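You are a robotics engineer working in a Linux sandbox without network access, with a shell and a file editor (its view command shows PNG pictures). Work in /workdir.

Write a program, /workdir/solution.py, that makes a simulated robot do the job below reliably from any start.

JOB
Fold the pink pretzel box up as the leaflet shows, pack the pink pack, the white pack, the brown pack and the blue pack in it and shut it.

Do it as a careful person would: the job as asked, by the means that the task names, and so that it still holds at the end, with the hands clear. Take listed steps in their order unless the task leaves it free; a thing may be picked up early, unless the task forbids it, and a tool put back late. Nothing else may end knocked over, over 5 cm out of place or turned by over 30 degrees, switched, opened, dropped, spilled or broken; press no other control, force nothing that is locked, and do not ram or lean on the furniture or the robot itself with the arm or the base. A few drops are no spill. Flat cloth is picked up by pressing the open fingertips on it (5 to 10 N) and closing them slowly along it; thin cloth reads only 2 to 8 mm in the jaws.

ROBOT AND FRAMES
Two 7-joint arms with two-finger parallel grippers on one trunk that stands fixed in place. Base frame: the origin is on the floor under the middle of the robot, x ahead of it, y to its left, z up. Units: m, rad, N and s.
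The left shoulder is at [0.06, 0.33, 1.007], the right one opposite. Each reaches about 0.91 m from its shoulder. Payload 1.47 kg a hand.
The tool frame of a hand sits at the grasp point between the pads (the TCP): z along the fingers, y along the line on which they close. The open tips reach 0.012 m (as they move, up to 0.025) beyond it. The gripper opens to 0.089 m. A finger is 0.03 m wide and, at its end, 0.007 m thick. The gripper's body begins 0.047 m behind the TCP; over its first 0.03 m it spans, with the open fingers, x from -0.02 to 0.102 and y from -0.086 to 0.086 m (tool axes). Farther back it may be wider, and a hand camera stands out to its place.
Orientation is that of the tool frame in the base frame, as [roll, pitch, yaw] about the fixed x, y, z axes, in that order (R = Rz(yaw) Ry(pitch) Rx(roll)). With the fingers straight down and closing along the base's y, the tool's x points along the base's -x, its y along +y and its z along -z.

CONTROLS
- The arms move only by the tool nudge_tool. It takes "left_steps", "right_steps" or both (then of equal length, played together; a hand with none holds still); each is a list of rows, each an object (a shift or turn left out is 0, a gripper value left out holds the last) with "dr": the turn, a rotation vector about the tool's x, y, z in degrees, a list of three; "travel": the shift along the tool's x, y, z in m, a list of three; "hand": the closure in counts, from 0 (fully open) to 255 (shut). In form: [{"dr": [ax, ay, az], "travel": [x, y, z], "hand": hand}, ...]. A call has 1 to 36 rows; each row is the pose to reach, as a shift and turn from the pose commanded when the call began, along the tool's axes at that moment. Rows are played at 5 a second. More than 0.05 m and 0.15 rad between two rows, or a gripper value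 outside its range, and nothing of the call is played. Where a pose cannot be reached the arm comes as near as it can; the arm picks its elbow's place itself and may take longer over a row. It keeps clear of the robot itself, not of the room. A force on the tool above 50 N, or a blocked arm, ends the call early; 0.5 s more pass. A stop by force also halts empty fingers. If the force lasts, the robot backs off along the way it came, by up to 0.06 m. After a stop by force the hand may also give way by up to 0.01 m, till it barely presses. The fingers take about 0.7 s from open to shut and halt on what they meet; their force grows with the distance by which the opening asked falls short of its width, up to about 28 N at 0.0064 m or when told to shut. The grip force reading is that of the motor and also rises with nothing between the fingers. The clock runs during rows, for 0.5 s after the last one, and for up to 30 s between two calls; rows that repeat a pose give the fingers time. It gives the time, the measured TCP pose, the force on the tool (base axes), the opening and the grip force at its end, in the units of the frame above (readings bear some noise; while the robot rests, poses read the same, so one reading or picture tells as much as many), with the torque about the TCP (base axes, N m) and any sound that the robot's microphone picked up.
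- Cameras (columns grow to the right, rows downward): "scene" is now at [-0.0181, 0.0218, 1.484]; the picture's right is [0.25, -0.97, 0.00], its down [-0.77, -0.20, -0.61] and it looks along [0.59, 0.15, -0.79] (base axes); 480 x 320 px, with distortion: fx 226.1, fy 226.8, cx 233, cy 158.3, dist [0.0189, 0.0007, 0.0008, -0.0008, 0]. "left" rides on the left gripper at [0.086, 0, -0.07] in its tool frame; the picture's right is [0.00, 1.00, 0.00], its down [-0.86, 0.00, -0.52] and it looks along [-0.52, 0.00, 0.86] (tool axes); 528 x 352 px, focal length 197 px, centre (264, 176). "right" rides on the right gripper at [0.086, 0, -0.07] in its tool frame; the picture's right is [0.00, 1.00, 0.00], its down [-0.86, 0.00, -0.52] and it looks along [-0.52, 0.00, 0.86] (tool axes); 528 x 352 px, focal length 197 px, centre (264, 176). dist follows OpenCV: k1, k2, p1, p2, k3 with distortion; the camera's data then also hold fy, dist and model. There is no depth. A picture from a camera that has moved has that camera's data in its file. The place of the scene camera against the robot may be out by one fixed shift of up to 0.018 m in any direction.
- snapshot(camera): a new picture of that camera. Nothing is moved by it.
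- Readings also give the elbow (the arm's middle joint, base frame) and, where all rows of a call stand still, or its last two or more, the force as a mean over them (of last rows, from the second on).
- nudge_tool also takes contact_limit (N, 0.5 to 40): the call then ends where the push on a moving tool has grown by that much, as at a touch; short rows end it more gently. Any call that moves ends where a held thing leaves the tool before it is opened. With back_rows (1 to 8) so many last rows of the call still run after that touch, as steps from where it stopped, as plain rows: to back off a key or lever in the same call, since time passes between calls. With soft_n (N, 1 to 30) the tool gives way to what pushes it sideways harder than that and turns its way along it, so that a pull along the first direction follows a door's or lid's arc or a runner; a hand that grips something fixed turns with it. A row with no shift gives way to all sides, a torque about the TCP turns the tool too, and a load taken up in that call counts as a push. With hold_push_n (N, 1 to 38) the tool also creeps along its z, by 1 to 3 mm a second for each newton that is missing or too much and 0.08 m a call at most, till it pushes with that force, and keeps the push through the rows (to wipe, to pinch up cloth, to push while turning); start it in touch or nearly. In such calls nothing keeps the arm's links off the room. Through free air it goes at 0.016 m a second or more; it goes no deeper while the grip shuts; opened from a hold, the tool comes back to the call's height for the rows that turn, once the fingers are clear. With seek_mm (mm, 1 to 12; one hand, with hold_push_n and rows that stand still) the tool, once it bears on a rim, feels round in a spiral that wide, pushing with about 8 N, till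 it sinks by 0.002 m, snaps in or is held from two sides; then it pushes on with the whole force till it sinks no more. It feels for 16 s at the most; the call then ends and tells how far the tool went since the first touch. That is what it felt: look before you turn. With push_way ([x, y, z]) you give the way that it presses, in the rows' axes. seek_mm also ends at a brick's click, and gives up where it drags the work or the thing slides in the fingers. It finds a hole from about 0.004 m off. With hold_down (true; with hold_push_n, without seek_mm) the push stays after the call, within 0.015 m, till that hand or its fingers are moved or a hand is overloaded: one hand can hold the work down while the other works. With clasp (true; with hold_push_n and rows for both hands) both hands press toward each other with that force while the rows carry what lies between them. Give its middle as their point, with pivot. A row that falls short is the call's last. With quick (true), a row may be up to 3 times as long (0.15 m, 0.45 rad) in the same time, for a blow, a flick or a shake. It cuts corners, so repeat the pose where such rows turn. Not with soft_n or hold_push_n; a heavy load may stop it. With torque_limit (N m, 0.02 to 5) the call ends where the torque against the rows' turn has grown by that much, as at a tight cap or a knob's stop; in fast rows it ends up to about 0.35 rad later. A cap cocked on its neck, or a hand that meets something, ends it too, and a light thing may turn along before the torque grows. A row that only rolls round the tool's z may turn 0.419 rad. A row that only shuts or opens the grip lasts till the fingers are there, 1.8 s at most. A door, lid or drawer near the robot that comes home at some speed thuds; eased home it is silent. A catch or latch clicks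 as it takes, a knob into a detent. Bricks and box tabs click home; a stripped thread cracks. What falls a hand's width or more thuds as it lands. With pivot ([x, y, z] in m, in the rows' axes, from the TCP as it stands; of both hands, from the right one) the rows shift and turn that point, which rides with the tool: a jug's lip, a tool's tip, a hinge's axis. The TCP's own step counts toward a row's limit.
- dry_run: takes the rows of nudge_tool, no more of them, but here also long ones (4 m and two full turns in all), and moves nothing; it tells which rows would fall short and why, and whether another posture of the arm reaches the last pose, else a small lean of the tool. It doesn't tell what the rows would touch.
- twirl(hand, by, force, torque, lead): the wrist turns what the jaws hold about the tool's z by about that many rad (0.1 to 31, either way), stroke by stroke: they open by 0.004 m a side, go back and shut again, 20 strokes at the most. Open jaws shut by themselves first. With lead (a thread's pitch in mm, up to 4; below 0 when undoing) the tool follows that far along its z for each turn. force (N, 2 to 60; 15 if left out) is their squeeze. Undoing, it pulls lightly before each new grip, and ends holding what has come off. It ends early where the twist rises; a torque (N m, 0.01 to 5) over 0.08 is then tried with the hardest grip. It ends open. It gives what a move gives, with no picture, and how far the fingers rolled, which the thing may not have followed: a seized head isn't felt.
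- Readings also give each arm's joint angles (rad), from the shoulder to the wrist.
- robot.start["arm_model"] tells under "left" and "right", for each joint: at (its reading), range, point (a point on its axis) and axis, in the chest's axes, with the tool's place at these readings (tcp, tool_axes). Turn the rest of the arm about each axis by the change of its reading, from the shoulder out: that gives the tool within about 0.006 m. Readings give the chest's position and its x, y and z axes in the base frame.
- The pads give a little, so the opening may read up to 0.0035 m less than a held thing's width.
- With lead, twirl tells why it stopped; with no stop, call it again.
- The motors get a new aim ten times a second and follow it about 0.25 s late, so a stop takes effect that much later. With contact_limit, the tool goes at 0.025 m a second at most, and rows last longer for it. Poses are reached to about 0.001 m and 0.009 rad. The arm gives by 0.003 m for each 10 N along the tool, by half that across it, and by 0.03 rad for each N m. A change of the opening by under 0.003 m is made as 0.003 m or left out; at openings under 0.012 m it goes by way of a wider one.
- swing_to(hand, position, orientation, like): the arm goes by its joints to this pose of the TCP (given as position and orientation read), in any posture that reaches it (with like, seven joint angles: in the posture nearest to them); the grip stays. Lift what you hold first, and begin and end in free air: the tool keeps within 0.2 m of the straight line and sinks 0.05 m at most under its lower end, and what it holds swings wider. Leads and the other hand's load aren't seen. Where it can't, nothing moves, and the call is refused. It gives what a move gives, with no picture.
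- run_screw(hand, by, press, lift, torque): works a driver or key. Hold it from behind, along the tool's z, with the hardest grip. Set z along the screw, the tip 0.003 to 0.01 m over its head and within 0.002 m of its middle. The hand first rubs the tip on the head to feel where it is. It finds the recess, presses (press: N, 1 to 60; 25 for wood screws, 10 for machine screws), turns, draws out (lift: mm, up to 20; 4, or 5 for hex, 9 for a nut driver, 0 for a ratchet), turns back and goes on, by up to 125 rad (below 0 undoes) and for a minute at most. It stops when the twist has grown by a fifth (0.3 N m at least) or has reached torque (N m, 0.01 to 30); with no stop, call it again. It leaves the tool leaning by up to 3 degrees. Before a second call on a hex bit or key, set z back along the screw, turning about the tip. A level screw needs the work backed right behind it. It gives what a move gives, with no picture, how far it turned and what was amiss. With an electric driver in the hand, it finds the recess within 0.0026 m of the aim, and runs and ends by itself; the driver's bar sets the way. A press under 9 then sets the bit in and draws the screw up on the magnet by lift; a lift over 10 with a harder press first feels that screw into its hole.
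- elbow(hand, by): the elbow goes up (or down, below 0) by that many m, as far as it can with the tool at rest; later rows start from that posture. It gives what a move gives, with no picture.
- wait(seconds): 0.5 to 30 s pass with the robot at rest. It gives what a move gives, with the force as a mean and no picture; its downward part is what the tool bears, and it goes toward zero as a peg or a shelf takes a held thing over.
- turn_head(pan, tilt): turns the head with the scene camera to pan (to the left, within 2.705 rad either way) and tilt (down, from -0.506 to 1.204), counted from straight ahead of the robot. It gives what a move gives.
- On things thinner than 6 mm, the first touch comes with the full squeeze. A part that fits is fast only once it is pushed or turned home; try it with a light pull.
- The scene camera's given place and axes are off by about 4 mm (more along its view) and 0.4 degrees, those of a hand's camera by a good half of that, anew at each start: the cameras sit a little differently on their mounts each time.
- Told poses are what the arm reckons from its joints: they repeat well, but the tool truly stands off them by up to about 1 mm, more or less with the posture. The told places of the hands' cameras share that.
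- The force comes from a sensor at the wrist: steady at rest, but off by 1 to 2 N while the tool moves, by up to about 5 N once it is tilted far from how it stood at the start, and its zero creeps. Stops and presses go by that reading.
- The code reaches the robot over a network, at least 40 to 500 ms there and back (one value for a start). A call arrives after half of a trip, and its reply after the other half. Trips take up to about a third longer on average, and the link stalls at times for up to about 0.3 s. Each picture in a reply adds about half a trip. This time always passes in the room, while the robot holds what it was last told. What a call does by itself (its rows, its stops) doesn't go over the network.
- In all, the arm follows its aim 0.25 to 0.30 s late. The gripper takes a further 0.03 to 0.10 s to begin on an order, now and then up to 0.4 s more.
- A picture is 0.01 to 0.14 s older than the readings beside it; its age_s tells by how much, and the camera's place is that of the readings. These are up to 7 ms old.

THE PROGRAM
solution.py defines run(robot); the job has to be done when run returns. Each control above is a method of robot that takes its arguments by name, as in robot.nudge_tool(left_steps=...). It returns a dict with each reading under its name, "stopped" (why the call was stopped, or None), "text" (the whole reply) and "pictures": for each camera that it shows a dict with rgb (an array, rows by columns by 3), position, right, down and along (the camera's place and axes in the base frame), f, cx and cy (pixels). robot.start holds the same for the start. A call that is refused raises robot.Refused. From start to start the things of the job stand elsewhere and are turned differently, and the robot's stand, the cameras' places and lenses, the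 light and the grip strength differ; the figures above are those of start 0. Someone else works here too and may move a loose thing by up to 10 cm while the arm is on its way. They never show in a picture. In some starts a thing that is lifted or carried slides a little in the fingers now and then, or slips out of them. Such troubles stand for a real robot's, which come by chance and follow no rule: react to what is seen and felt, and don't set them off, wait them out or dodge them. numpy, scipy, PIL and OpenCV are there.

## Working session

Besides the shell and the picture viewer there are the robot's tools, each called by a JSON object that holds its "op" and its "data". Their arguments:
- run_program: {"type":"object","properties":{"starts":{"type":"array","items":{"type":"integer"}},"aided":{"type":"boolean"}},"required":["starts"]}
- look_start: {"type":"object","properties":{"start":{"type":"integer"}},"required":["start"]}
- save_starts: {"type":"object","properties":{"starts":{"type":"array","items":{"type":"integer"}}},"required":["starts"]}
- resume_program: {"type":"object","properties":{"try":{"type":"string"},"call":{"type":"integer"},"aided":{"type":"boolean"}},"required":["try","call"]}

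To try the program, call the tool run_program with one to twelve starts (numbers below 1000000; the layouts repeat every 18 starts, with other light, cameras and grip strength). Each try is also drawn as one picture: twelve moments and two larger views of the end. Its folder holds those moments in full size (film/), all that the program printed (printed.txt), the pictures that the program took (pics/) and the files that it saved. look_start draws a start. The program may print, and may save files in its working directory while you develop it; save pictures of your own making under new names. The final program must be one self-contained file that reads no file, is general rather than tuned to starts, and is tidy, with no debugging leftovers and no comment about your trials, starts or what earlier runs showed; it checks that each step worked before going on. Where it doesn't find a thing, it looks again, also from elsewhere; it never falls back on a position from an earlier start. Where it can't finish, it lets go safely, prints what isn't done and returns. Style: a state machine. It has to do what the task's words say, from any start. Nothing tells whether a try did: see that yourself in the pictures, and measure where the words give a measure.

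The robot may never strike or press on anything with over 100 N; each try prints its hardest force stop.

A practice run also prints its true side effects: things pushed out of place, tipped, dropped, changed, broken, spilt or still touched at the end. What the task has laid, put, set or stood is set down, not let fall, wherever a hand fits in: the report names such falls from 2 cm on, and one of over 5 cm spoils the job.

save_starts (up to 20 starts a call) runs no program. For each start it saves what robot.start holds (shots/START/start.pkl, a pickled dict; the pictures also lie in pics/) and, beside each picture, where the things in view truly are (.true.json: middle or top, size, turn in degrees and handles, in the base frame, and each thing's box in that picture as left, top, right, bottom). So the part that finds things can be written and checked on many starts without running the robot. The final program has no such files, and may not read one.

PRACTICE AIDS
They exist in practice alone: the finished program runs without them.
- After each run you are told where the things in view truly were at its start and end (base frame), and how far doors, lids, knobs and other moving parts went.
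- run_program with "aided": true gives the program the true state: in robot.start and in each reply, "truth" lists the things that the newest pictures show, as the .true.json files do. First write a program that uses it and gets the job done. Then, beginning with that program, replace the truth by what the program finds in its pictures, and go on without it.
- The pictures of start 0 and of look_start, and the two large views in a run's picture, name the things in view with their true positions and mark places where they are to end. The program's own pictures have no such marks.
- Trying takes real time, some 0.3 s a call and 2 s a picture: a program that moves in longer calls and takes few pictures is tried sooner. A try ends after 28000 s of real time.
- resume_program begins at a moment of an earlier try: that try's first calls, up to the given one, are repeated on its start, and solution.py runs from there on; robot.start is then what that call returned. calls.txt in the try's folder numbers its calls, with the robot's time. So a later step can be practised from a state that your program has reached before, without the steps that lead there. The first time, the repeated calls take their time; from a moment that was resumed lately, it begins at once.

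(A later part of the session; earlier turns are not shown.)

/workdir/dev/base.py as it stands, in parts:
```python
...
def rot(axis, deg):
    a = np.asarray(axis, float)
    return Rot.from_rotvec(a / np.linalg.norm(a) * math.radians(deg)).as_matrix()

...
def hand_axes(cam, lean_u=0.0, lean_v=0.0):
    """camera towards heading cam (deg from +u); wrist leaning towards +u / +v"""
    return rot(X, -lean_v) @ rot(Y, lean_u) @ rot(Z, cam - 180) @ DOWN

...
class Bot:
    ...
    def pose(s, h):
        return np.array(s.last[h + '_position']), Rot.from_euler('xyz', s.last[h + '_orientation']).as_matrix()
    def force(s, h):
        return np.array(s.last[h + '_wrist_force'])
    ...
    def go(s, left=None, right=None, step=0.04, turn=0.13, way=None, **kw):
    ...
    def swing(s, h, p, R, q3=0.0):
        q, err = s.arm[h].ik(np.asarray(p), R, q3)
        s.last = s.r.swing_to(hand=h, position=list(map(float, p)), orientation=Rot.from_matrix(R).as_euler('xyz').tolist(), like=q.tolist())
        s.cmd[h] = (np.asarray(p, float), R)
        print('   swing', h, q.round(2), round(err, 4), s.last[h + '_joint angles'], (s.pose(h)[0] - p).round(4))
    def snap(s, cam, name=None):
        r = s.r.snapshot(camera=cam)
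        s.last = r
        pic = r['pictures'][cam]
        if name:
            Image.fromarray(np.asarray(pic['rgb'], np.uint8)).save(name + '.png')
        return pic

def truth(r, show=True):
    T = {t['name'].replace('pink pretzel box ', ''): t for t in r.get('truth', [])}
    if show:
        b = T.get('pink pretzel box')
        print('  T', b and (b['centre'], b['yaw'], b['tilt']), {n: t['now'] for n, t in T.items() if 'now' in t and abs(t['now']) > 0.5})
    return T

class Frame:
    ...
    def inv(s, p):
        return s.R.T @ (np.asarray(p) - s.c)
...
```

```bash
cd /workdir
cat > dev/t1.py <<'EOF'
def run(robot):
    b = Bot(robot)
    F = Frame((0.465,0.055), 5.46)
    for cam in (90,180):
        R=hand_axes(cam); out=[]
        b.go(right=[([0.30,-0.25,0.85],R,0)])
        for d in ((3,5,7,9,13,20,30,38,46,56) if cam==90 else (3,9,20,40,56)):
            x0=0.35-(0.022 if d<25 else 0.045)-(0.005 if cam==180 else 0)
            b.go(right=[([x0,-0.25,b.cmd['right'][0][2]],R)]); b.cmd['right']=b.pose('right')
            b.go(right=[([x0,-0.25,0.74+0.0245-d/1000],R)],step=0.015)
            b.go(right=[(None,None)]*(14 if d<25 else 22), hold_push_n=3, way=X)
            p=b.pose('right')[0]
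            out.append((round(float(0.7645-p[2])*1000,1),round(float(0.35-p[0])*1000,1),round(float(b.force('right')[0]),1)))
        print(cam,out)
        b.go(right=[([0.28,-0.25,0.72],R),([0.28,-0.25,0.85],R)]); b.cmd['right']=b.pose('right')
    Rh = F.R @ hand_axes(90,0,-35)
    p = F.p(0,-0.035,0.006)-Rh[:,2]*0.0245+Rh[:,0]*0.015
    b.swing('left', F.p(0.15,0.04,0.2), F.R@hand_axes(0))
    r=b.go(left=[(None,None,0)], right=[(p+Z*0.1, Rh, 0),(p+Z*0.02, Rh, 0)])
    r=b.go(right=[(p, Rh, 0)],step=0.006)
    r=b.go(right=[(None,None)]*8, hold_push_n=15, hold_down=True, way=-Z)
    b.snap('scene','s0')
    F = Frame((0.4655,0.056), 5.46)
    def L(u,z,t):
        R = F.R @ hand_axes(0,t)
        return (F.p(u,0.055,z)-R[:,2]*0.0245+R[:,0]*0.015, R, 0)
    def meas():
        p,R=b.pose('left')
        return F.inv(p+R[:,2]*0.0245-R[:,0]*0.015)
    def rep(tag):
        r=b.last
        print(tag, (meas()*1000).round(1), (F.R.T@(np.array(r['left_wrist_force']))).round(1),end='')
        return truth(r)
    def arc(rr,a,t): return L(0.0835+rr*math.cos(math.radians(a)),0.0002+rr*math.sin(math.radians(a)),t)
    def sync(): b.cmd['left']=b.pose('left')
    t0=-42
    r=b.go(left=[L(0.145,0.025,t0)]); b.go(left=[L(0.143,0.003,t0)],step=0.006)
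    r=b.go(left=[(None,None)]*8, hold_push_n=2, way=-Z); rep('down')
    b.go(left=[arc(0.056,0,t0)]*2)
    b.go(left=[(None,None)]*4, hold_push_n=7, way=-F.R@X); rep('edge')
    u0=meas()[0]-0.0835
    b.go(left=[arc(u0,a,t0) for a in np.linspace(2,38,13)], hold_push_n=7, way=-F.R@rot(Y,-20)@X); rep('up')
    b.go(left=[arc(0.062,36,t0),arc(0.08,28,-10)]); sync(); T=rep('off')
    def path(a):
        a_=math.radians(a)
        if a<90: return L(0.0835+0.0525*math.cos(a_),max(0.003,0.054*math.sin(a_)-0.009),0)
        return L(0.0835+0.045*math.cos(a_),0.045*math.sin(a_),0)
    for amax in (60,152):
        a0=T['right side']['now']
        if a0<4: break
        p=path(min(a0,90))
        b.go(left=[L(0.15,0.05,0)]); b.go(left=[(p[0]+F.R@X*0.012,p[1])],step=0.008)
        b.go(left=[path(a) for a in np.linspace(a0,amax,int((amax-a0)/5)+1)]+[(None,None)]*4); rep(f'push {amax}')
        if amax>100: b.snap('right','s1')
        b.go(left=[path(a) for a in np.arange(amax,70,-10)]+[L(0.15,0.045,0)]+[(None,None)]*3); T=rep('off')
    for amin in (50,30,5):
        b.go(left=[L(0.12,0.08,0),L(0.04,0.08,0),L(0.04,0.04,0)])
        b.go(left=[L(0.0835-0.03+0.04*math.cos(math.radians(a)),0.002+0.04*math.sin(math.radians(a)),0) for a in np.linspace(90,amin,14)]+[(None,None)]*3); rep(f'back {amin}')
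        b.go(left=[L(0.0835-0.03+0.04*math.cos(math.radians(a)),0.002+0.04*math.sin(math.radians(a)),0) for a in np.linspace(amin,100,8)]+[L(0.04,0.08,0)]+[(None,None)]*3); rep('off')
EOF
cat dev/base.py dev/t1.py > solution.py; MUJOCO_GL=osmesa python3 -c "import mujoco; m=mujoco.MjModel.from_xml_string('<mujoco/>'); r=mujoco.Renderer(m); print('osmesa ok')" 2>&1 | tail -1;  MUJOCO_GL=egl python3 -c "import mujoco; m=mujoco.MjModel.from_xml_string('<mujoco/>'); r=mujoco.Renderer(m); print('egl ok')" 2>&1 | tail -1
```

```text
AttributeError: 'NoneType' object has no attribute 'glGetError'
AttributeError: 'NoneType' object has no attribute 'eglQueryString'
```

{"op": "run_program", "data": {"starts": [7], "aided": true}}

```text
start 7: the program ran to its end; ended at 149 s after 70 calls; force stops 0; side effects: wb box is still touched; picture: runs/012_start7/film.png
truly, at the start (base frame, m): pink pretzel box middle [0.465, 0.055, 0.741], turned 6.0 degrees; pink pack middle [0.476, -0.217, 0.75], turned -96.0 degrees; pink pretzel box inside top [0.465, 0.056, 0.742], turned 6.0 degrees; white pack middle [0.384, -0.176, 0.75], turned 12.0 degrees; brown pack middle [0.593, -0.194, 0.75], turned 177.0 degrees; blue pack middle [0.692, -0.148, 0.75], turned -115.0 degrees; pink pretzel box left side middle [0.355, 0.044, 0.741], turned to -0.0 degrees (shut 90.0, open 0.0); pink pretzel box left front ear middle [0.366, -0.069, 0.741], turned to 0.0 degrees (shut 90.0, open 0.0); pink pretzel box left back ear middle [0.344, 0.157, 0.741], turned to 0.0 degrees (shut 90.0, open 0.0); pink pretzel box front wall middle [0.476, -0.059, 0.741], turned to -0.0 degrees (shut 90.0, open 0.0); pink pretzel box back wall middle [0.454, 0.168, 0.741],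 turned to -0.0 degrees (shut 90.0, open 0.0); pink pretzel box wall top middle [0.479, -0.088, 0.741], turned to -0.0 degrees (shut 90.0, open 0.0); pink pretzel box inner wall middle [0.481, -0.117, 0.741], turned to -0.0 degrees (shut 90.0, open 0.0); pink pretzel box right side middle [0.575, 0.065, 0.741], turned to 0.0 degrees (shut 90.0, open 0.0); pink pretzel box right front ear middle [0.586, -0.048, 0.741], turned to -0.0 degrees (shut 90.0, open 0.0); pink pretzel box right back ear middle [0.564, 0.178, 0.741], turned to 0.0 degrees (shut 90.0, open 0.0)
truly, at the end (base frame, m): pink pretzel box middle [0.466, 0.056, 0.741], turned 6.0 degrees; pink pack middle [0.476, -0.217, 0.75], turned -96.0 degrees; pink pretzel box inside top [0.466, 0.057, 0.742], turned 6.0 degrees; white pack middle [0.384, -0.176, 0.75], turned 12.0 degrees; brown pack middle [0.593, -0.194, 0.75], turned 177.0 degrees; blue pack middle [0.692, -0.148, 0.75], turned -115.0 degrees; pink pretzel box front wall middle [0.477, -0.058, 0.741], turned to 0.0 degrees (shut 90.0, open 0.0); pink pretzel box wall top middle [0.48, -0.087, 0.741], turned to -0.0 degrees (shut 90.0, open 0.0); pink pretzel box right side middle [0.576, 0.066, 0.741], turned to 0.0 degrees (shut 90.0, open 0.0); pink pretzel box left side middle [0.356, 0.045, 0.741], turned to 0.0 degrees (shut 90.0, open 0.0); pink pretzel box right back ear middle [0.565, 0.179, 0.741], turned to 0.0 degrees (shut 90.0, open 0.0); pink pretzel box back wall middle [0.455, 0.169, 0.741], turned to 0.0 degrees (shut 90.0, open 0.0); pink pretzel box right front ear middle [0.587, -0.047, 0.741], turned to 0.0 degrees (shut 90.0, open 0.0); pink pretzel box left front ear middle [0.367, -0.068, 0.741], turned to 0.0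 degrees (shut 90.0, open 0.0); pink pretzel box inner wall middle [0.483, -0.116, 0.741], turned to -0.0 degrees (shut 90.0, open 0.0); pink pretzel box left back ear middle [0.345, 0.158, 0.741], turned to 0.0 degrees (shut 90.0, open 0.0)
truly, parts that move: pink pretzel box left side turns from 90 (shut) to 0 (open) degrees: -0 at the start, -0 to -0 on the way, 0 at the end; pink pretzel box left front ear turns from 90 (shut) to 0 (open) degrees: 0 at the start, 0 to 0 on the way, 0 at the end; pink pretzel box left back ear turns from 90 (shut) to 0 (open) degrees: 0 at the start, 0 to 0 on the way, 0 at the end; pink pretzel box front wall turns from 90 (shut) to 0 (open) degrees: -0 at the start, -0 to -0 on the way, 0 at the end; pink pretzel box back wall turns from 90 (shut) to 0 (open) degrees: -0 at the start, -0 to -0 on the way, 0 at the end; pink pretzel box wall top turns from 90 (shut) to 0 (open) degrees: -0 at the start, -0 to -0 on the way, -0 at the end; pink pretzel box inner wall turns from 90 (shut) to 0 (open) degrees: -0 at the start, -0 to -0 on the way, -0 at the end; pink pretzel box right side turns from 90 (shut) to 0 (open) degrees: 0 at the start, 0 to 0 on the way, 0 at the end
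90 [(3.1, 6.8, -3.9), (5.6, 6.5, -4.1), (6.8, 6.6, -4.9), (8.7, 13.3, -3.4), (13.8, 13.3, -2.8), (19.8, 13.4, -3.3), (30.1, 17.6, 0.0), (37.7, 16.1, 0.1), (45.8, 18.6, -6.3), (55.5, 28.2, -3.3)]
180 [(3.1, 15.3, -2.7), (9.6, 15.3, -3.3), (20.0, 15.2, -3.5), (40.2, 21.4, 0.0), (56.5, 22.1, 0.1)]
   swing left [ 0.38  0.44  0.    1.54 -0.    1.17  0.48] 0.0002 [0.4, 0.438, -0.023, 1.536, 0.012, 1.168, 0.471] [ 0.0003  0.0002 -0.0001]
down [143.3  55.   -0.2] [0.8 0.  2.9]  T ([0.466, 0.055, 0.741], 6.0, 0) {}
edge [138.3  55.    0.8] [5.9 0.  2.1]  T ([0.466, 0.055, 0.741], 6.0, 0) {}
up [98.5 55.5 22.9] [0.2 0.6 0.5]  T ([0.466, 0.055, 0.741], 6.0, 0) {}
off [153.9  55.3  37. ] [-0.1  0.3  0.6]  T ([0.466, 0.055, 0.741], 6.0, 0) {}
back 50 [79.1 54.4 32.5] [-0.   0.7  0.6]  T ([0.466, 0.055, 0.741], 6.0, 0) {}
off [40.4 54.5 80.5] [0.2 0.3 0.1]  T ([0.466, 0.056, 0.741], 6.0, 0) {}
back 30 [88.1 54.2 23. ] [0.5 0.1 0.6]  T ([0.466, 0.056, 0.741], 6.0, 0) {}
off [39.7 54.2 80.5] [0.6 0.5 0.9]  T ([0.466, 0.056, 0.741], 6.0, 0) {}
back 5 [93.5 54.3  5.9] [0.2 0.4 0.5]  T ([0.466, 0.056, 0.741], 6.0, 0) {}
off [40.4 54.  80.6] [0.2 0.2 0.6]  T ([0.466, 0.056, 0.741], 6.0, 0) {}
```

```bash
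cd /workdir; ls; ls dev runs; cat dev/base.py; cat dev/t1.py
```

```text
dev
pics
runs
shots
solution.py
start0
tmp
dev:
base.py
geo.py
kin.py
maps.py
mont.py
ortho.py
t1.py

runs:
002_start0
003_start0
004_start10
005_start0
006_start0
007_start0
008_start0
009_start0
010_start7
011_start7
012_start7
import math
import numpy as np
import cv2
from scipy.spatial.transform import Rotation as Rot
from PIL import Image

X, Y, Z = np.eye(3)
DOWN = np.diag([-1.0, 1.0, -1.0])
HANDS = ('left', 'right')

def rot(axis, deg):
    a = np.asarray(axis, float)
    return Rot.from_rotvec(a / np.linalg.norm(a) * math.radians(deg)).as_matrix()

def counts(width):
    return int(round(np.clip(255 * (1 - width / 0.089), 0, 255)))

def hand_axes(cam, lean_u=0.0, lean_v=0.0):
    """camera towards heading cam (deg from +u); wrist leaning towards +u / +v"""
    return rot(X, -lean_v) @ rot(Y, lean_u) @ rot(Z, cam - 180) @ DOWN

class Arm:
    def __init__(s, start, h):
        m = start['arm_model'][h]
        chest = np.array(start['chest position'])
        s.q0 = np.array(m['at']); s.pt = np.array(m['point']) + chest
        s.ax = np.array(m['axis']); s.ax /= np.linalg.norm(s.ax, axis=1)[:, None]
        s.tcp = np.array(m['tcp']) + chest; s.R0 = np.array(m['tool_axes']).T; s.rng = np.array(m['range'])
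        s.sign = -1 if h == 'left' else 1
    def fk(s, q):
        Rs = Rot.from_rotvec(s.ax * (q - s.q0)[:, None]).as_matrix()
        R = np.eye(3); t = np.zeros(3); P = np.empty((7, 3)); A = np.empty((7, 3))
        for i in range(7):
            P[i] = R @ s.pt[i] + t; A[i] = R @ s.ax[i]
            t = t + R @ (s.pt[i] - Rs[i] @ s.pt[i]); R = R @ Rs[i]
        return R @ s.tcp + t, R @ s.R0, P, A
    def ik(s, p, R, q3=0.0):
        az = math.atan2(p[1] - s.pt[0][1], p[0] - s.pt[0][0])
        q = np.array([s.sign * az, 0.3, q3, 1.8, 0.0, 1.0, 0.0])
        Rq = s.fk(q)[1]
        d = Rq.T @ R
        q[6] = s.sign * math.atan2(d[1, 0] - d[0, 1], d[0, 0] + d[1, 1])
        free = [0, 1, 3, 4, 5, 6]
        for _ in range(60):
            t, Rq, P, A = s.fk(q)
            e = np.r_[p - t, 0.3 * Rot.from_matrix(R @ Rq.T).as_rotvec()]
            if np.linalg.norm(e) < 2e-4:
                break
            J = np.vstack([np.cross(A, t - P).T, 0.3 * A.T])[:, free]
            dq = np.linalg.solve(J.T @ J + 4e-4 * np.eye(6), J.T @ e)
            q[free] += dq / max(1, np.abs(dq).max() / 0.4)
        q[6] = (q[6] + math.pi) % (2 * math.pi) - math.pi
        return q, np.linalg.norm(e)

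class Bot:
    def __init__(s, robot):
        s.r = robot
        s.last = robot.start
        s.cmd = {h: s.pose(h) for h in HANDS}
        s.arm = {h: Arm(robot.start, h) for h in HANDS} if 'arm_model' in robot.start else None
    def pose(s, h):
        return np.array(s.last[h + '_position']), Rot.from_euler('xyz', s.last[h + '_orientation']).as_matrix()
    def force(s, h):
        return np.array(s.last[h + '_wrist_force'])
    def interp(s, h, wps, step, turn):
        p, R = s.cmd[h]
        out = []
        for w in wps:
            p1 = np.array(w[0], float) if w[0] is not None else p
            R1 = w[1] if w[1] is not None else R
            g = w[2] if len(w) > 2 else None
            rv = Rot.from_matrix(R.T @ R1).as_rotvec()
            n = max(1, int(math.ceil(max(np.linalg.norm(p1 - p) / step, np.linalg.norm(rv) / turn))))
            for i in range(1, n + 1):
                out.append((p + (p1 - p) * i / n, R @ Rot.from_rotvec(rv * i / n).as_matrix(), g))
            p, R = p1, R1
        return out
    def rows(s, h, poses):
        p0, R0 = s.cmd[h]
        rows = []
        for p, R, g in poses:
            row = {'travel': (R0.T @ (p - p0)).tolist(), 'dr': np.degrees(Rot.from_matrix(R0.T @ R).as_rotvec()).tolist()}
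            if g is not None:
                row['hand'] = counts(g)
            rows.append(row)
        return rows
    def go(s, left=None, right=None, step=0.04, turn=0.13, way=None, **kw):
        P = {h: s.interp(h, w, step, turn) for h, w in (('left', left), ('right', right)) if w}
        n = max(len(v) for v in P.values())
        for h in P:
            P[h] += [P[h][-1]] * (n - len(P[h]))
        for i in range(0, n, 36):
            args = {h + '_steps': s.rows(h, P[h][i:i + 36]) for h in P}
            if way is not None:
                kw['push_way'] = (s.cmd[next(iter(P))][1].T @ way).tolist()
            s.last = s.r.nudge_tool(**args, **kw)
            extra = [l for l in s.last['text'].split('head pan, tilt')[-1].split('\n')[1:] if 'stops so far' not in l]
            if extra: print('   >>', ' | '.join(extra)[:260])
            for h in P:
                p, R = P[h][i:i + 36][-1][:2]
                pm, Rm = s.pose(h)
                off = np.linalg.norm(pm - p); tw = np.linalg.norm(Rot.from_matrix(R.T @ Rm).as_rotvec())
                if s.last['stopped'] or 'hold_push_n' in kw:
                    p = pm
                    if tw > 0.04: R = Rm
                elif off > 0.004 + np.linalg.norm(s.force(h)) * 0.0004 or tw > 0.05:
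                    print('   RESYNC', h, (pm - p).round(4), round(tw, 3), s.last[h + '_joint angles'])
                    p, R = pm, Rm
                s.cmd[h] = (p, R)
            if s.last['stopped']:
                break
        return s.last
    def swing(s, h, p, R, q3=0.0):
        q, err = s.arm[h].ik(np.asarray(p), R, q3)
        s.last = s.r.swing_to(hand=h, position=list(map(float, p)), orientation=Rot.from_matrix(R).as_euler('xyz').tolist(), like=q.tolist())
        s.cmd[h] = (np.asarray(p, float), R)
        print('   swing', h, q.round(2), round(err, 4), s.last[h + '_joint angles'], (s.pose(h)[0] - p).round(4))
    def snap(s, cam, name=None):
        r = s.r.snapshot(camera=cam)
        s.last = r
        pic = r['pictures'][cam]
        if name:
            Image.fromarray(np.asarray(pic['rgb'], np.uint8)).save(name + '.png')
        return pic

def truth(r, show=True):
    T = {t['name'].replace('pink pretzel box ', ''): t for t in r.get('truth', [])}
    if show:
        b = T.get('pink pretzel box')
        print('  T', b and (b['centre'], b['yaw'], b['tilt']), {n: t['now'] for n, t in T.items() if 'now' in t and abs(t['now']) > 0.5})
    return T

class Frame:
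    def __init__(s, c, yaw):
        s.c = np.array([c[0], c[1], 0.74]); s.R = rot(Z, yaw)
    def p(s, u, v, z):
        return s.c + s.R @ np.array([u, v, z])
    def inv(s, p):
        return s.R.T @ (np.asarray(p) - s.c)
np.set_printoptions(suppress=True)
def run(robot):
    b = Bot(robot)
    F = Frame((0.465,0.055), 5.46)
    for cam in (90,180):
        R=hand_axes(cam); out=[]
        b.go(right=[([0.30,-0.25,0.85],R,0)])
        for d in ((3,5,7,9,13,20,30,38,46,56) if cam==90 else (3,9,20,40,56)):
            x0=0.35-(0.022 if d<25 else 0.045)-(0.005 if cam==180 else 0)
            b.go(right=[([x0,-0.25,b.cmd['right'][0][2]],R)]); b.cmd['right']=b.pose('right')
            b.go(right=[([x0,-0.25,0.74+0.0245-d/1000],R)],step=0.015)
            b.go(right=[(None,None)]*(14 if d<25 else 22), hold_push_n=3, way=X)
            p=b.pose('right')[0]
            out.append((round(float(0.7645-p[2])*1000,1),round(float(0.35-p[0])*1000,1),round(float(b.force('right')[0]),1)))
        print(cam,out)
        b.go(right=[([0.28,-0.25,0.72],R),([0.28,-0.25,0.85],R)]); b.cmd['right']=b.pose('right')
    Rh = F.R @ hand_axes(90,0,-35)
    p = F.p(0,-0.035,0.006)-Rh[:,2]*0.0245+Rh[:,0]*0.015
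    b.swing('left', F.p(0.15,0.04,0.2), F.R@hand_axes(0))
    r=b.go(left=[(None,None,0)], right=[(p+Z*0.1, Rh, 0),(p+Z*0.02, Rh, 0)])
    r=b.go(right=[(p, Rh, 0)],step=0.006)
    r=b.go(right=[(None,None)]*8, hold_push_n=15, hold_down=True, way=-Z)
    b.snap('scene','s0')
    F = Frame((0.4655,0.056), 5.46)
    def L(u,z,t):
        R = F.R @ hand_axes(0,t)
        return (F.p(u,0.055,z)-R[:,2]*0.0245+R[:,0]*0.015, R, 0)
    def meas():
        p,R=b.pose('left')
        return F.inv(p+R[:,2]*0.0245-R[:,0]*0.015)
    def rep(tag):
        r=b.last
        print(tag, (meas()*1000).round(1), (F.R.T@(np.array(r['left_wrist_force']))).round(1),end='')
        return truth(r)
    def arc(rr,a,t): return L(0.0835+rr*math.cos(math.radians(a)),0.0002+rr*math.sin(math.radians(a)),t)
    def sync(): b.cmd['left']=b.pose('left')
    t0=-42
    r=b.go(left=[L(0.145,0.025,t0)]); b.go(left=[L(0.143,0.003,t0)],step=0.006)
    r=b.go(left=[(None,None)]*8, hold_push_n=2, way=-Z); rep('down')
    b.go(left=[arc(0.056,0,t0)]*2)
    b.go(left=[(None,None)]*4, hold_push_n=7, way=-F.R@X); rep('edge')
    u0=meas()[0]-0.0835
    b.go(left=[arc(u0,a,t0) for a in np.linspace(2,38,13)], hold_push_n=7, way=-F.R@rot(Y,-20)@X); rep('up')
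    b.go(left=[arc(0.062,36,t0),arc(0.08,28,-10)]); sync(); T=rep('off')
    def path(a):
        a_=math.radians(a)
        if a<90: return L(0.0835+0.0525*math.cos(a_),max(0.003,0.054*math.sin(a_)-0.009),0)
        return L(0.0835+0.045*math.cos(a_),0.045*math.sin(a_),0)
    for amax in (60,152):
        a0=T['right side']['now']
        if a0<4: break
        p=path(min(a0,90))
        b.go(left=[L(0.15,0.05,0)]); b.go(left=[(p[0]+F.R@X*0.012,p[1])],step=0.008)
        b.go(left=[path(a) for a in np.linspace(a0,amax,int((amax-a0)/5)+1)]+[(None,None)]*4); rep(f'push {amax}')
        if amax>100: b.snap('right','s1')
        b.go(left=[path(a) for a in np.arange(amax,70,-10)]+[L(0.15,0.045,0)]+[(None,None)]*3); T=rep('off')
    for amin in (50,30,5):
        b.go(left=[L(0.12,0.08,0),L(0.04,0.08,0),L(0.04,0.04,0)])
        b.go(left=[L(0.0835-0.03+0.04*math.cos(math.radians(a)),0.002+0.04*math.sin(math.radians(a)),0) for a in np.linspace(90,amin,14)]+[(None,None)]*3); rep(f'back {amin}')
        b.go(left=[L(0.0835-0.03+0.04*math.cos(math.radians(a)),0.002+0.04*math.sin(math.radians(a)),0) for a in np.linspace(amin,100,8)]+[L(0.04,0.08,0)]+[(None,None)]*3); rep('off')
```

View /workdir/start0/pics/000_scene.png

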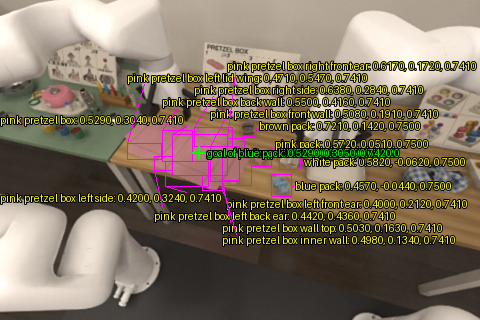

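```bash
cd /workdir; ls shots/7 shots/7/pics runs/012_start7 runs/011_start7 runs/011_start7/* | head -80; cat dev/mont.py dev/maps.py dev/geo.py; cat shots/7/pics/*scene*.true.json | head -c 5000
```

```text
runs/011_start7/calls.txt
runs/011_start7/film.png
runs/011_start7/printed.txt
runs/011_start7/solution.py

runs/011_start7:
calls.txt
film
film.png
pics
printed.txt
solution.py

runs/011_start7/film:
00_0s.png
01_12s.png
02_18s.png
03_32s.png
04_48s.png
05_62s.png
06_70s.png
07_99s.png
08_116s.png
09_134s.png
10_150s.png
11_167s.png

runs/011_start7/pics:
000_left.json
000_left.png
000_right.json
000_right.png
000_scene.json
000_scene.png
007_scene.json
007_scene.png

runs/012_start7:
calls.txt
film
film.png
pics
printed.txt
s0.png
solution.py

shots/7:
pics
start.pkl

shots/7/pics:
000_left.json
000_left.png
000_left.true.json
000_right.json
000_right.png
000_right.true.json
000_scene.json
000_scene.png
000_scene.true.json
import sys
from PIL import Image
def mont(files, out, cols=2, scale=1.0):
    ims=[Image.open(f).convert('RGB') for f in files]
    ims=[im.resize((int(im.width*scale),int(im.height*scale)),Image.LANCZOS) for im in ims]
    w=max(i.width for i in ims); h=max(i.height for i in ims)
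    W=Image.new('RGB',(w*cols,h*((len(ims)+cols-1)//cols)))
    for i,im in enumerate(ims): W.paste(im,(w*(i%cols),h*(i//cols)))
    W.save(out)
if __name__=='__main__':
    mont(sys.argv[4:],sys.argv[1],int(sys.argv[2]),float(sys.argv[3]))
import pickle,numpy as np,cv2
def proj(pic,P):
    P=P-pic['position']; d=P@pic['along']; x=P@pic['right']/d; y=P@pic['down']/d
    if 'dist' in pic:
        k1,k2,p1,p2,k3=pic['dist']; r2=x*x+y*y; g=1+k1*r2+k2*r2*r2+k3*r2**3
        x,y=x*g+2*p1*x*y+p2*(r2+2*x*x),y*g+p1*(r2+2*y*y)+2*p2*x*y
    return x*pic['f']+pic['cx']-.5,y*pic.get('fy',pic['f'])+pic['cy']-.5
if __name__=='__main__':
  tiles=[]
  for s in range(18):
    d=pickle.load(open(f'shots/{s}/start.pkl','rb')); pic=d['pictures']['scene']
    res=0.003
    xs=np.arange(1.1,0.2,-res); ys=np.arange(0.85,-0.6,-res)
    Yg,Xg=np.meshgrid(ys,xs)
    a,b=proj(pic,np.stack([Xg,Yg,0*Xg+0.74],-1))
    im=cv2.remap(pic['rgb'][...,::-1].copy(),a.astype('f4'),b.astype('f4'),cv2.INTER_CUBIC)
    for x in np.arange(0.3,1.1,0.1):
        for y in np.arange(-0.5,0.85,0.1): cv2.circle(im,(int((0.85-y)/res),int((1.1-x)/res)),1 if abs(y)>.01 and abs(x-.5)>.01 else 2,(0,255,255),-1)
    cv2.putText(im,str(s),(5,20),0,.7,(0,255,0),2)
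    tiles.append(im)
  tiles+= [0*tiles[0]]*2
  cv2.imwrite('tmp/a.png',np.vstack([np.hstack(tiles[i:i+4]) for i in range(0,20,4)]))
import json,pickle,numpy as np,collections
acc=collections.defaultdict(list)
for s in range(18):
    T={}
    for c in ['scene','left','right']:
        for t in json.load(open(f'shots/{s}/pics/000_{c}.true.json'))['things']: T[t['name']]=t
    b=T['pink pretzel box']; c=np.array(b['centre'][:2])
    # refine yaw from panels on the centre line
    num=[]
    for n,sg in (('back wall',1),('front wall',-1),('lid',1),('inner wall',-1),('wall top',-1),('lid flap',1)):
        t=T.get('pink pretzel box '+n)
        if t: num.append(sg*(np.array(t['centre'][:2])-c)*np.linalg.norm(np.array(t['centre'][:2])-c))
    d=np.sum(num,0); yaw=np.arctan2(d[1],d[0])-np.pi/2
    R=np.array([[np.cos(yaw),-np.sin(yaw)],[np.sin(yaw),np.cos(yaw)]])
    print(s,c,np.degrees(yaw).round(2),[ (n,t['centre'],t.get('size'),t.get('yaw')) for n,t in T.items() if 'pretzel' not in n and 'pack' not in n])
    for n,t in T.items():
        if 'pivot' in t:
            acc[n].append(np.r_[R.T@(np.array(t['pivot'][:2])-c),R.T@(np.array(t['centre'][:2])-c),R.T@(np.array(t['handles'][0][:2])-c) if 'handles' in t else [0,0]])
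for n in sorted(acc): print(n[17:].ljust(16),len(acc[n]),(np.mean(acc[n],0)*1000).round(1))
{"time_s": 0.0, "things": [{"name": "pink pretzel box", "centre": [0.465, 0.055, 0.741], "size": [0.167, 0.174, 0.002], "yaw": 6.0, "tilt": 0, "foot_top_z": [0.74, 0.742], "box": [178, 151, 223, 191]}, {"name": "pink pack", "centre": [0.476, -0.217, 0.75], "size": [0.052, 0.074, 0.021], "yaw": -96.0, "tilt": 0, "foot_top_z": [0.74, 0.761], "box": [253, 151, 267, 166]}, {"name": "pink pretzel box inside", "top": [0.465, 0.056, 0.742], "size": [0.141, 0.141], "yaw": 6.0}, {"name": "white pack", "centre": [0.384, -0.176, 0.75], "size": [0.052, 0.074, 0.021], "yaw": 12.0, "tilt": 0, "foot_top_z": [0.74, 0.761], "box": [245, 169, 266, 186]}, {"name": "brown pack", "centre": [0.593, -0.194, 0.75], "size": [0.052, 0.074, 0.021], "yaw": 177.0, "tilt": 0, "foot_top_z": [0.74, 0.761], "box": [241, 134, 258, 146]}, {"name": "blue pack", "centre": [0.692, -0.148, 0.75], "size": [0.052, 0.074, 0.021], "yaw": -115.0, "tilt": 0, "foot_top_z": [0.74, 0.761], "box": [230, 119, 244, 133]}, {"name": "pink pretzel box left side", "centre": [0.355, 0.044, 0.741], "moves": "turns", "axis": [-0.1, 1.0, 0.0], "pivot": [0.382, 0.047, 0.741], "now": -0.0, "shut_open": [90.0, 0.0], "box": [182, 182, 227, 203]}, {"name": "pink pretzel box left front ear", "centre": [0.366, -0.069, 0.741], "handles": [[0.379, -0.091, 0.741]], "moves": "turns", "axis": [-1.0, -0.1, 0.0], "pivot": [0.363, -0.04, 0.741], "now": 0.0, "shut_open": [90.0, 0.0], "box": [223, 179, 239, 192]}, {"name": "pink pretzel box left back ear", "centre": [0.344, 0.157, 0.741], "handles": [[0.353, 0.18, 0.741]], "moves": "turns", "axis": [1.0, 0.1, 0.0], "pivot": [0.346, 0.128, 0.741], "now": 0.0, "shut_open": [90.0, 0.0], "box": [167, 192, 184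, 206]}, {"name": "pink pretzel box front wall", "centre": [0.476, -0.059, 0.741], "moves": "turns", "axis": [-1.0, -0.1, 0.0], "pivot": [0.473, -0.032, 0.741], "now": -0.0, "shut_open": [90.0, 0.0], "box": [216, 149, 236, 182]}, {"name": "pink pretzel box back wall", "centre": [0.454, 0.168, 0.741], "moves": "turns", "axis": [1.0, 0.1, 0.0], "pivot": [0.456, 0.141, 0.741], "now": -0.0, "shut_open": [90.0, 0.0], "box": [166, 159, 182, 194]}, {"name": "pink pretzel box wall top", "centre": [0.479, -0.088, 0.741], "moves": "turns", "axis": [-1.0, -0.1, 0.0], "pivot": [0.478, -0.086, 0.741], "now": -0.0, "shut_open": [90.0, 0.0], "box": [227, 149, 237, 179]}, {"name": "pink pretzel box inner wall", "centre": [0.481, -0.117, 0.741], "handles": [[0.483, -0.136, 0.741]], "moves": "turns", "axis": [-1.0, -0.1, 0.0], "pivot": [0.479, -0.09, 0.741], "now": -0.0, "shut_open": [90.0, 0.0], "box": [228, 148, 248, 178]}, {"name": "pink pretzel box right side", "centre": [0.575, 0.065, 0.741], "moves": "turns", "axis": [0.1, -1.0, 0.0], "pivot": [0.548, 0.063, 0.741], "now": 0.0, "shut_open": [90.0, 0.0], "box": [177, 143, 215, 158]}, {"name": "pink pretzel box right front ear", "centre": [0.586, -0.048, 0.741], "handles": [[0.584, -0.071, 0.741]], "moves": "turns", "axis": [-1.0, -0.1, 0.0], "pivot": [0.583, -0.019, 0.741], "now": -0.0, "shut_open": [90.0, 0.0], "box": [213, 141, 227, 151]}, {"name": "pink pretzel box right back ear", "centre": [0.564, 0.178, 0.741], "handles": [[0.557, 0.2, 0.741]], "moves": "turns", "axis": [1.0, 0.1, 0.0], "pivot": [0.567, 0.15, 0.741], "now": 0.0, "shut_open": [90.0, 0.0], "box": [165, 150, 179, 161]}]}
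```

```bash
cd /workdir; ls pics tmp; python3 dev/mont.py tmp/a.png 2 1.4 shots/7/pics/000_scene.png shots/7/pics/000_left.png shots/7/pics/000_right.png shots/0/pics/000_left.png; ls runs/004_start10 runs/010_start7 runs/009_start0
```

```text
pics:

tmp:
a.png
b.png
l0.png
l1.png
l2.png
l3.png
l4.png
l5.png
l6.png
l7.png
l8.png
runs/004_start10:
calls.txt
film
film.png
g0.png
g1.png
g2.png
g3.png
g4.png
g5.png
g6.png
g7.png
g8.png
pics
printed.txt
solution.py

runs/009_start0:
calls.txt
e2.png
film
film.png
pics
printed.txt
solution.py

runs/010_start7:
calls.txt
film
film.png
pics
printed.txt
solution.py
```

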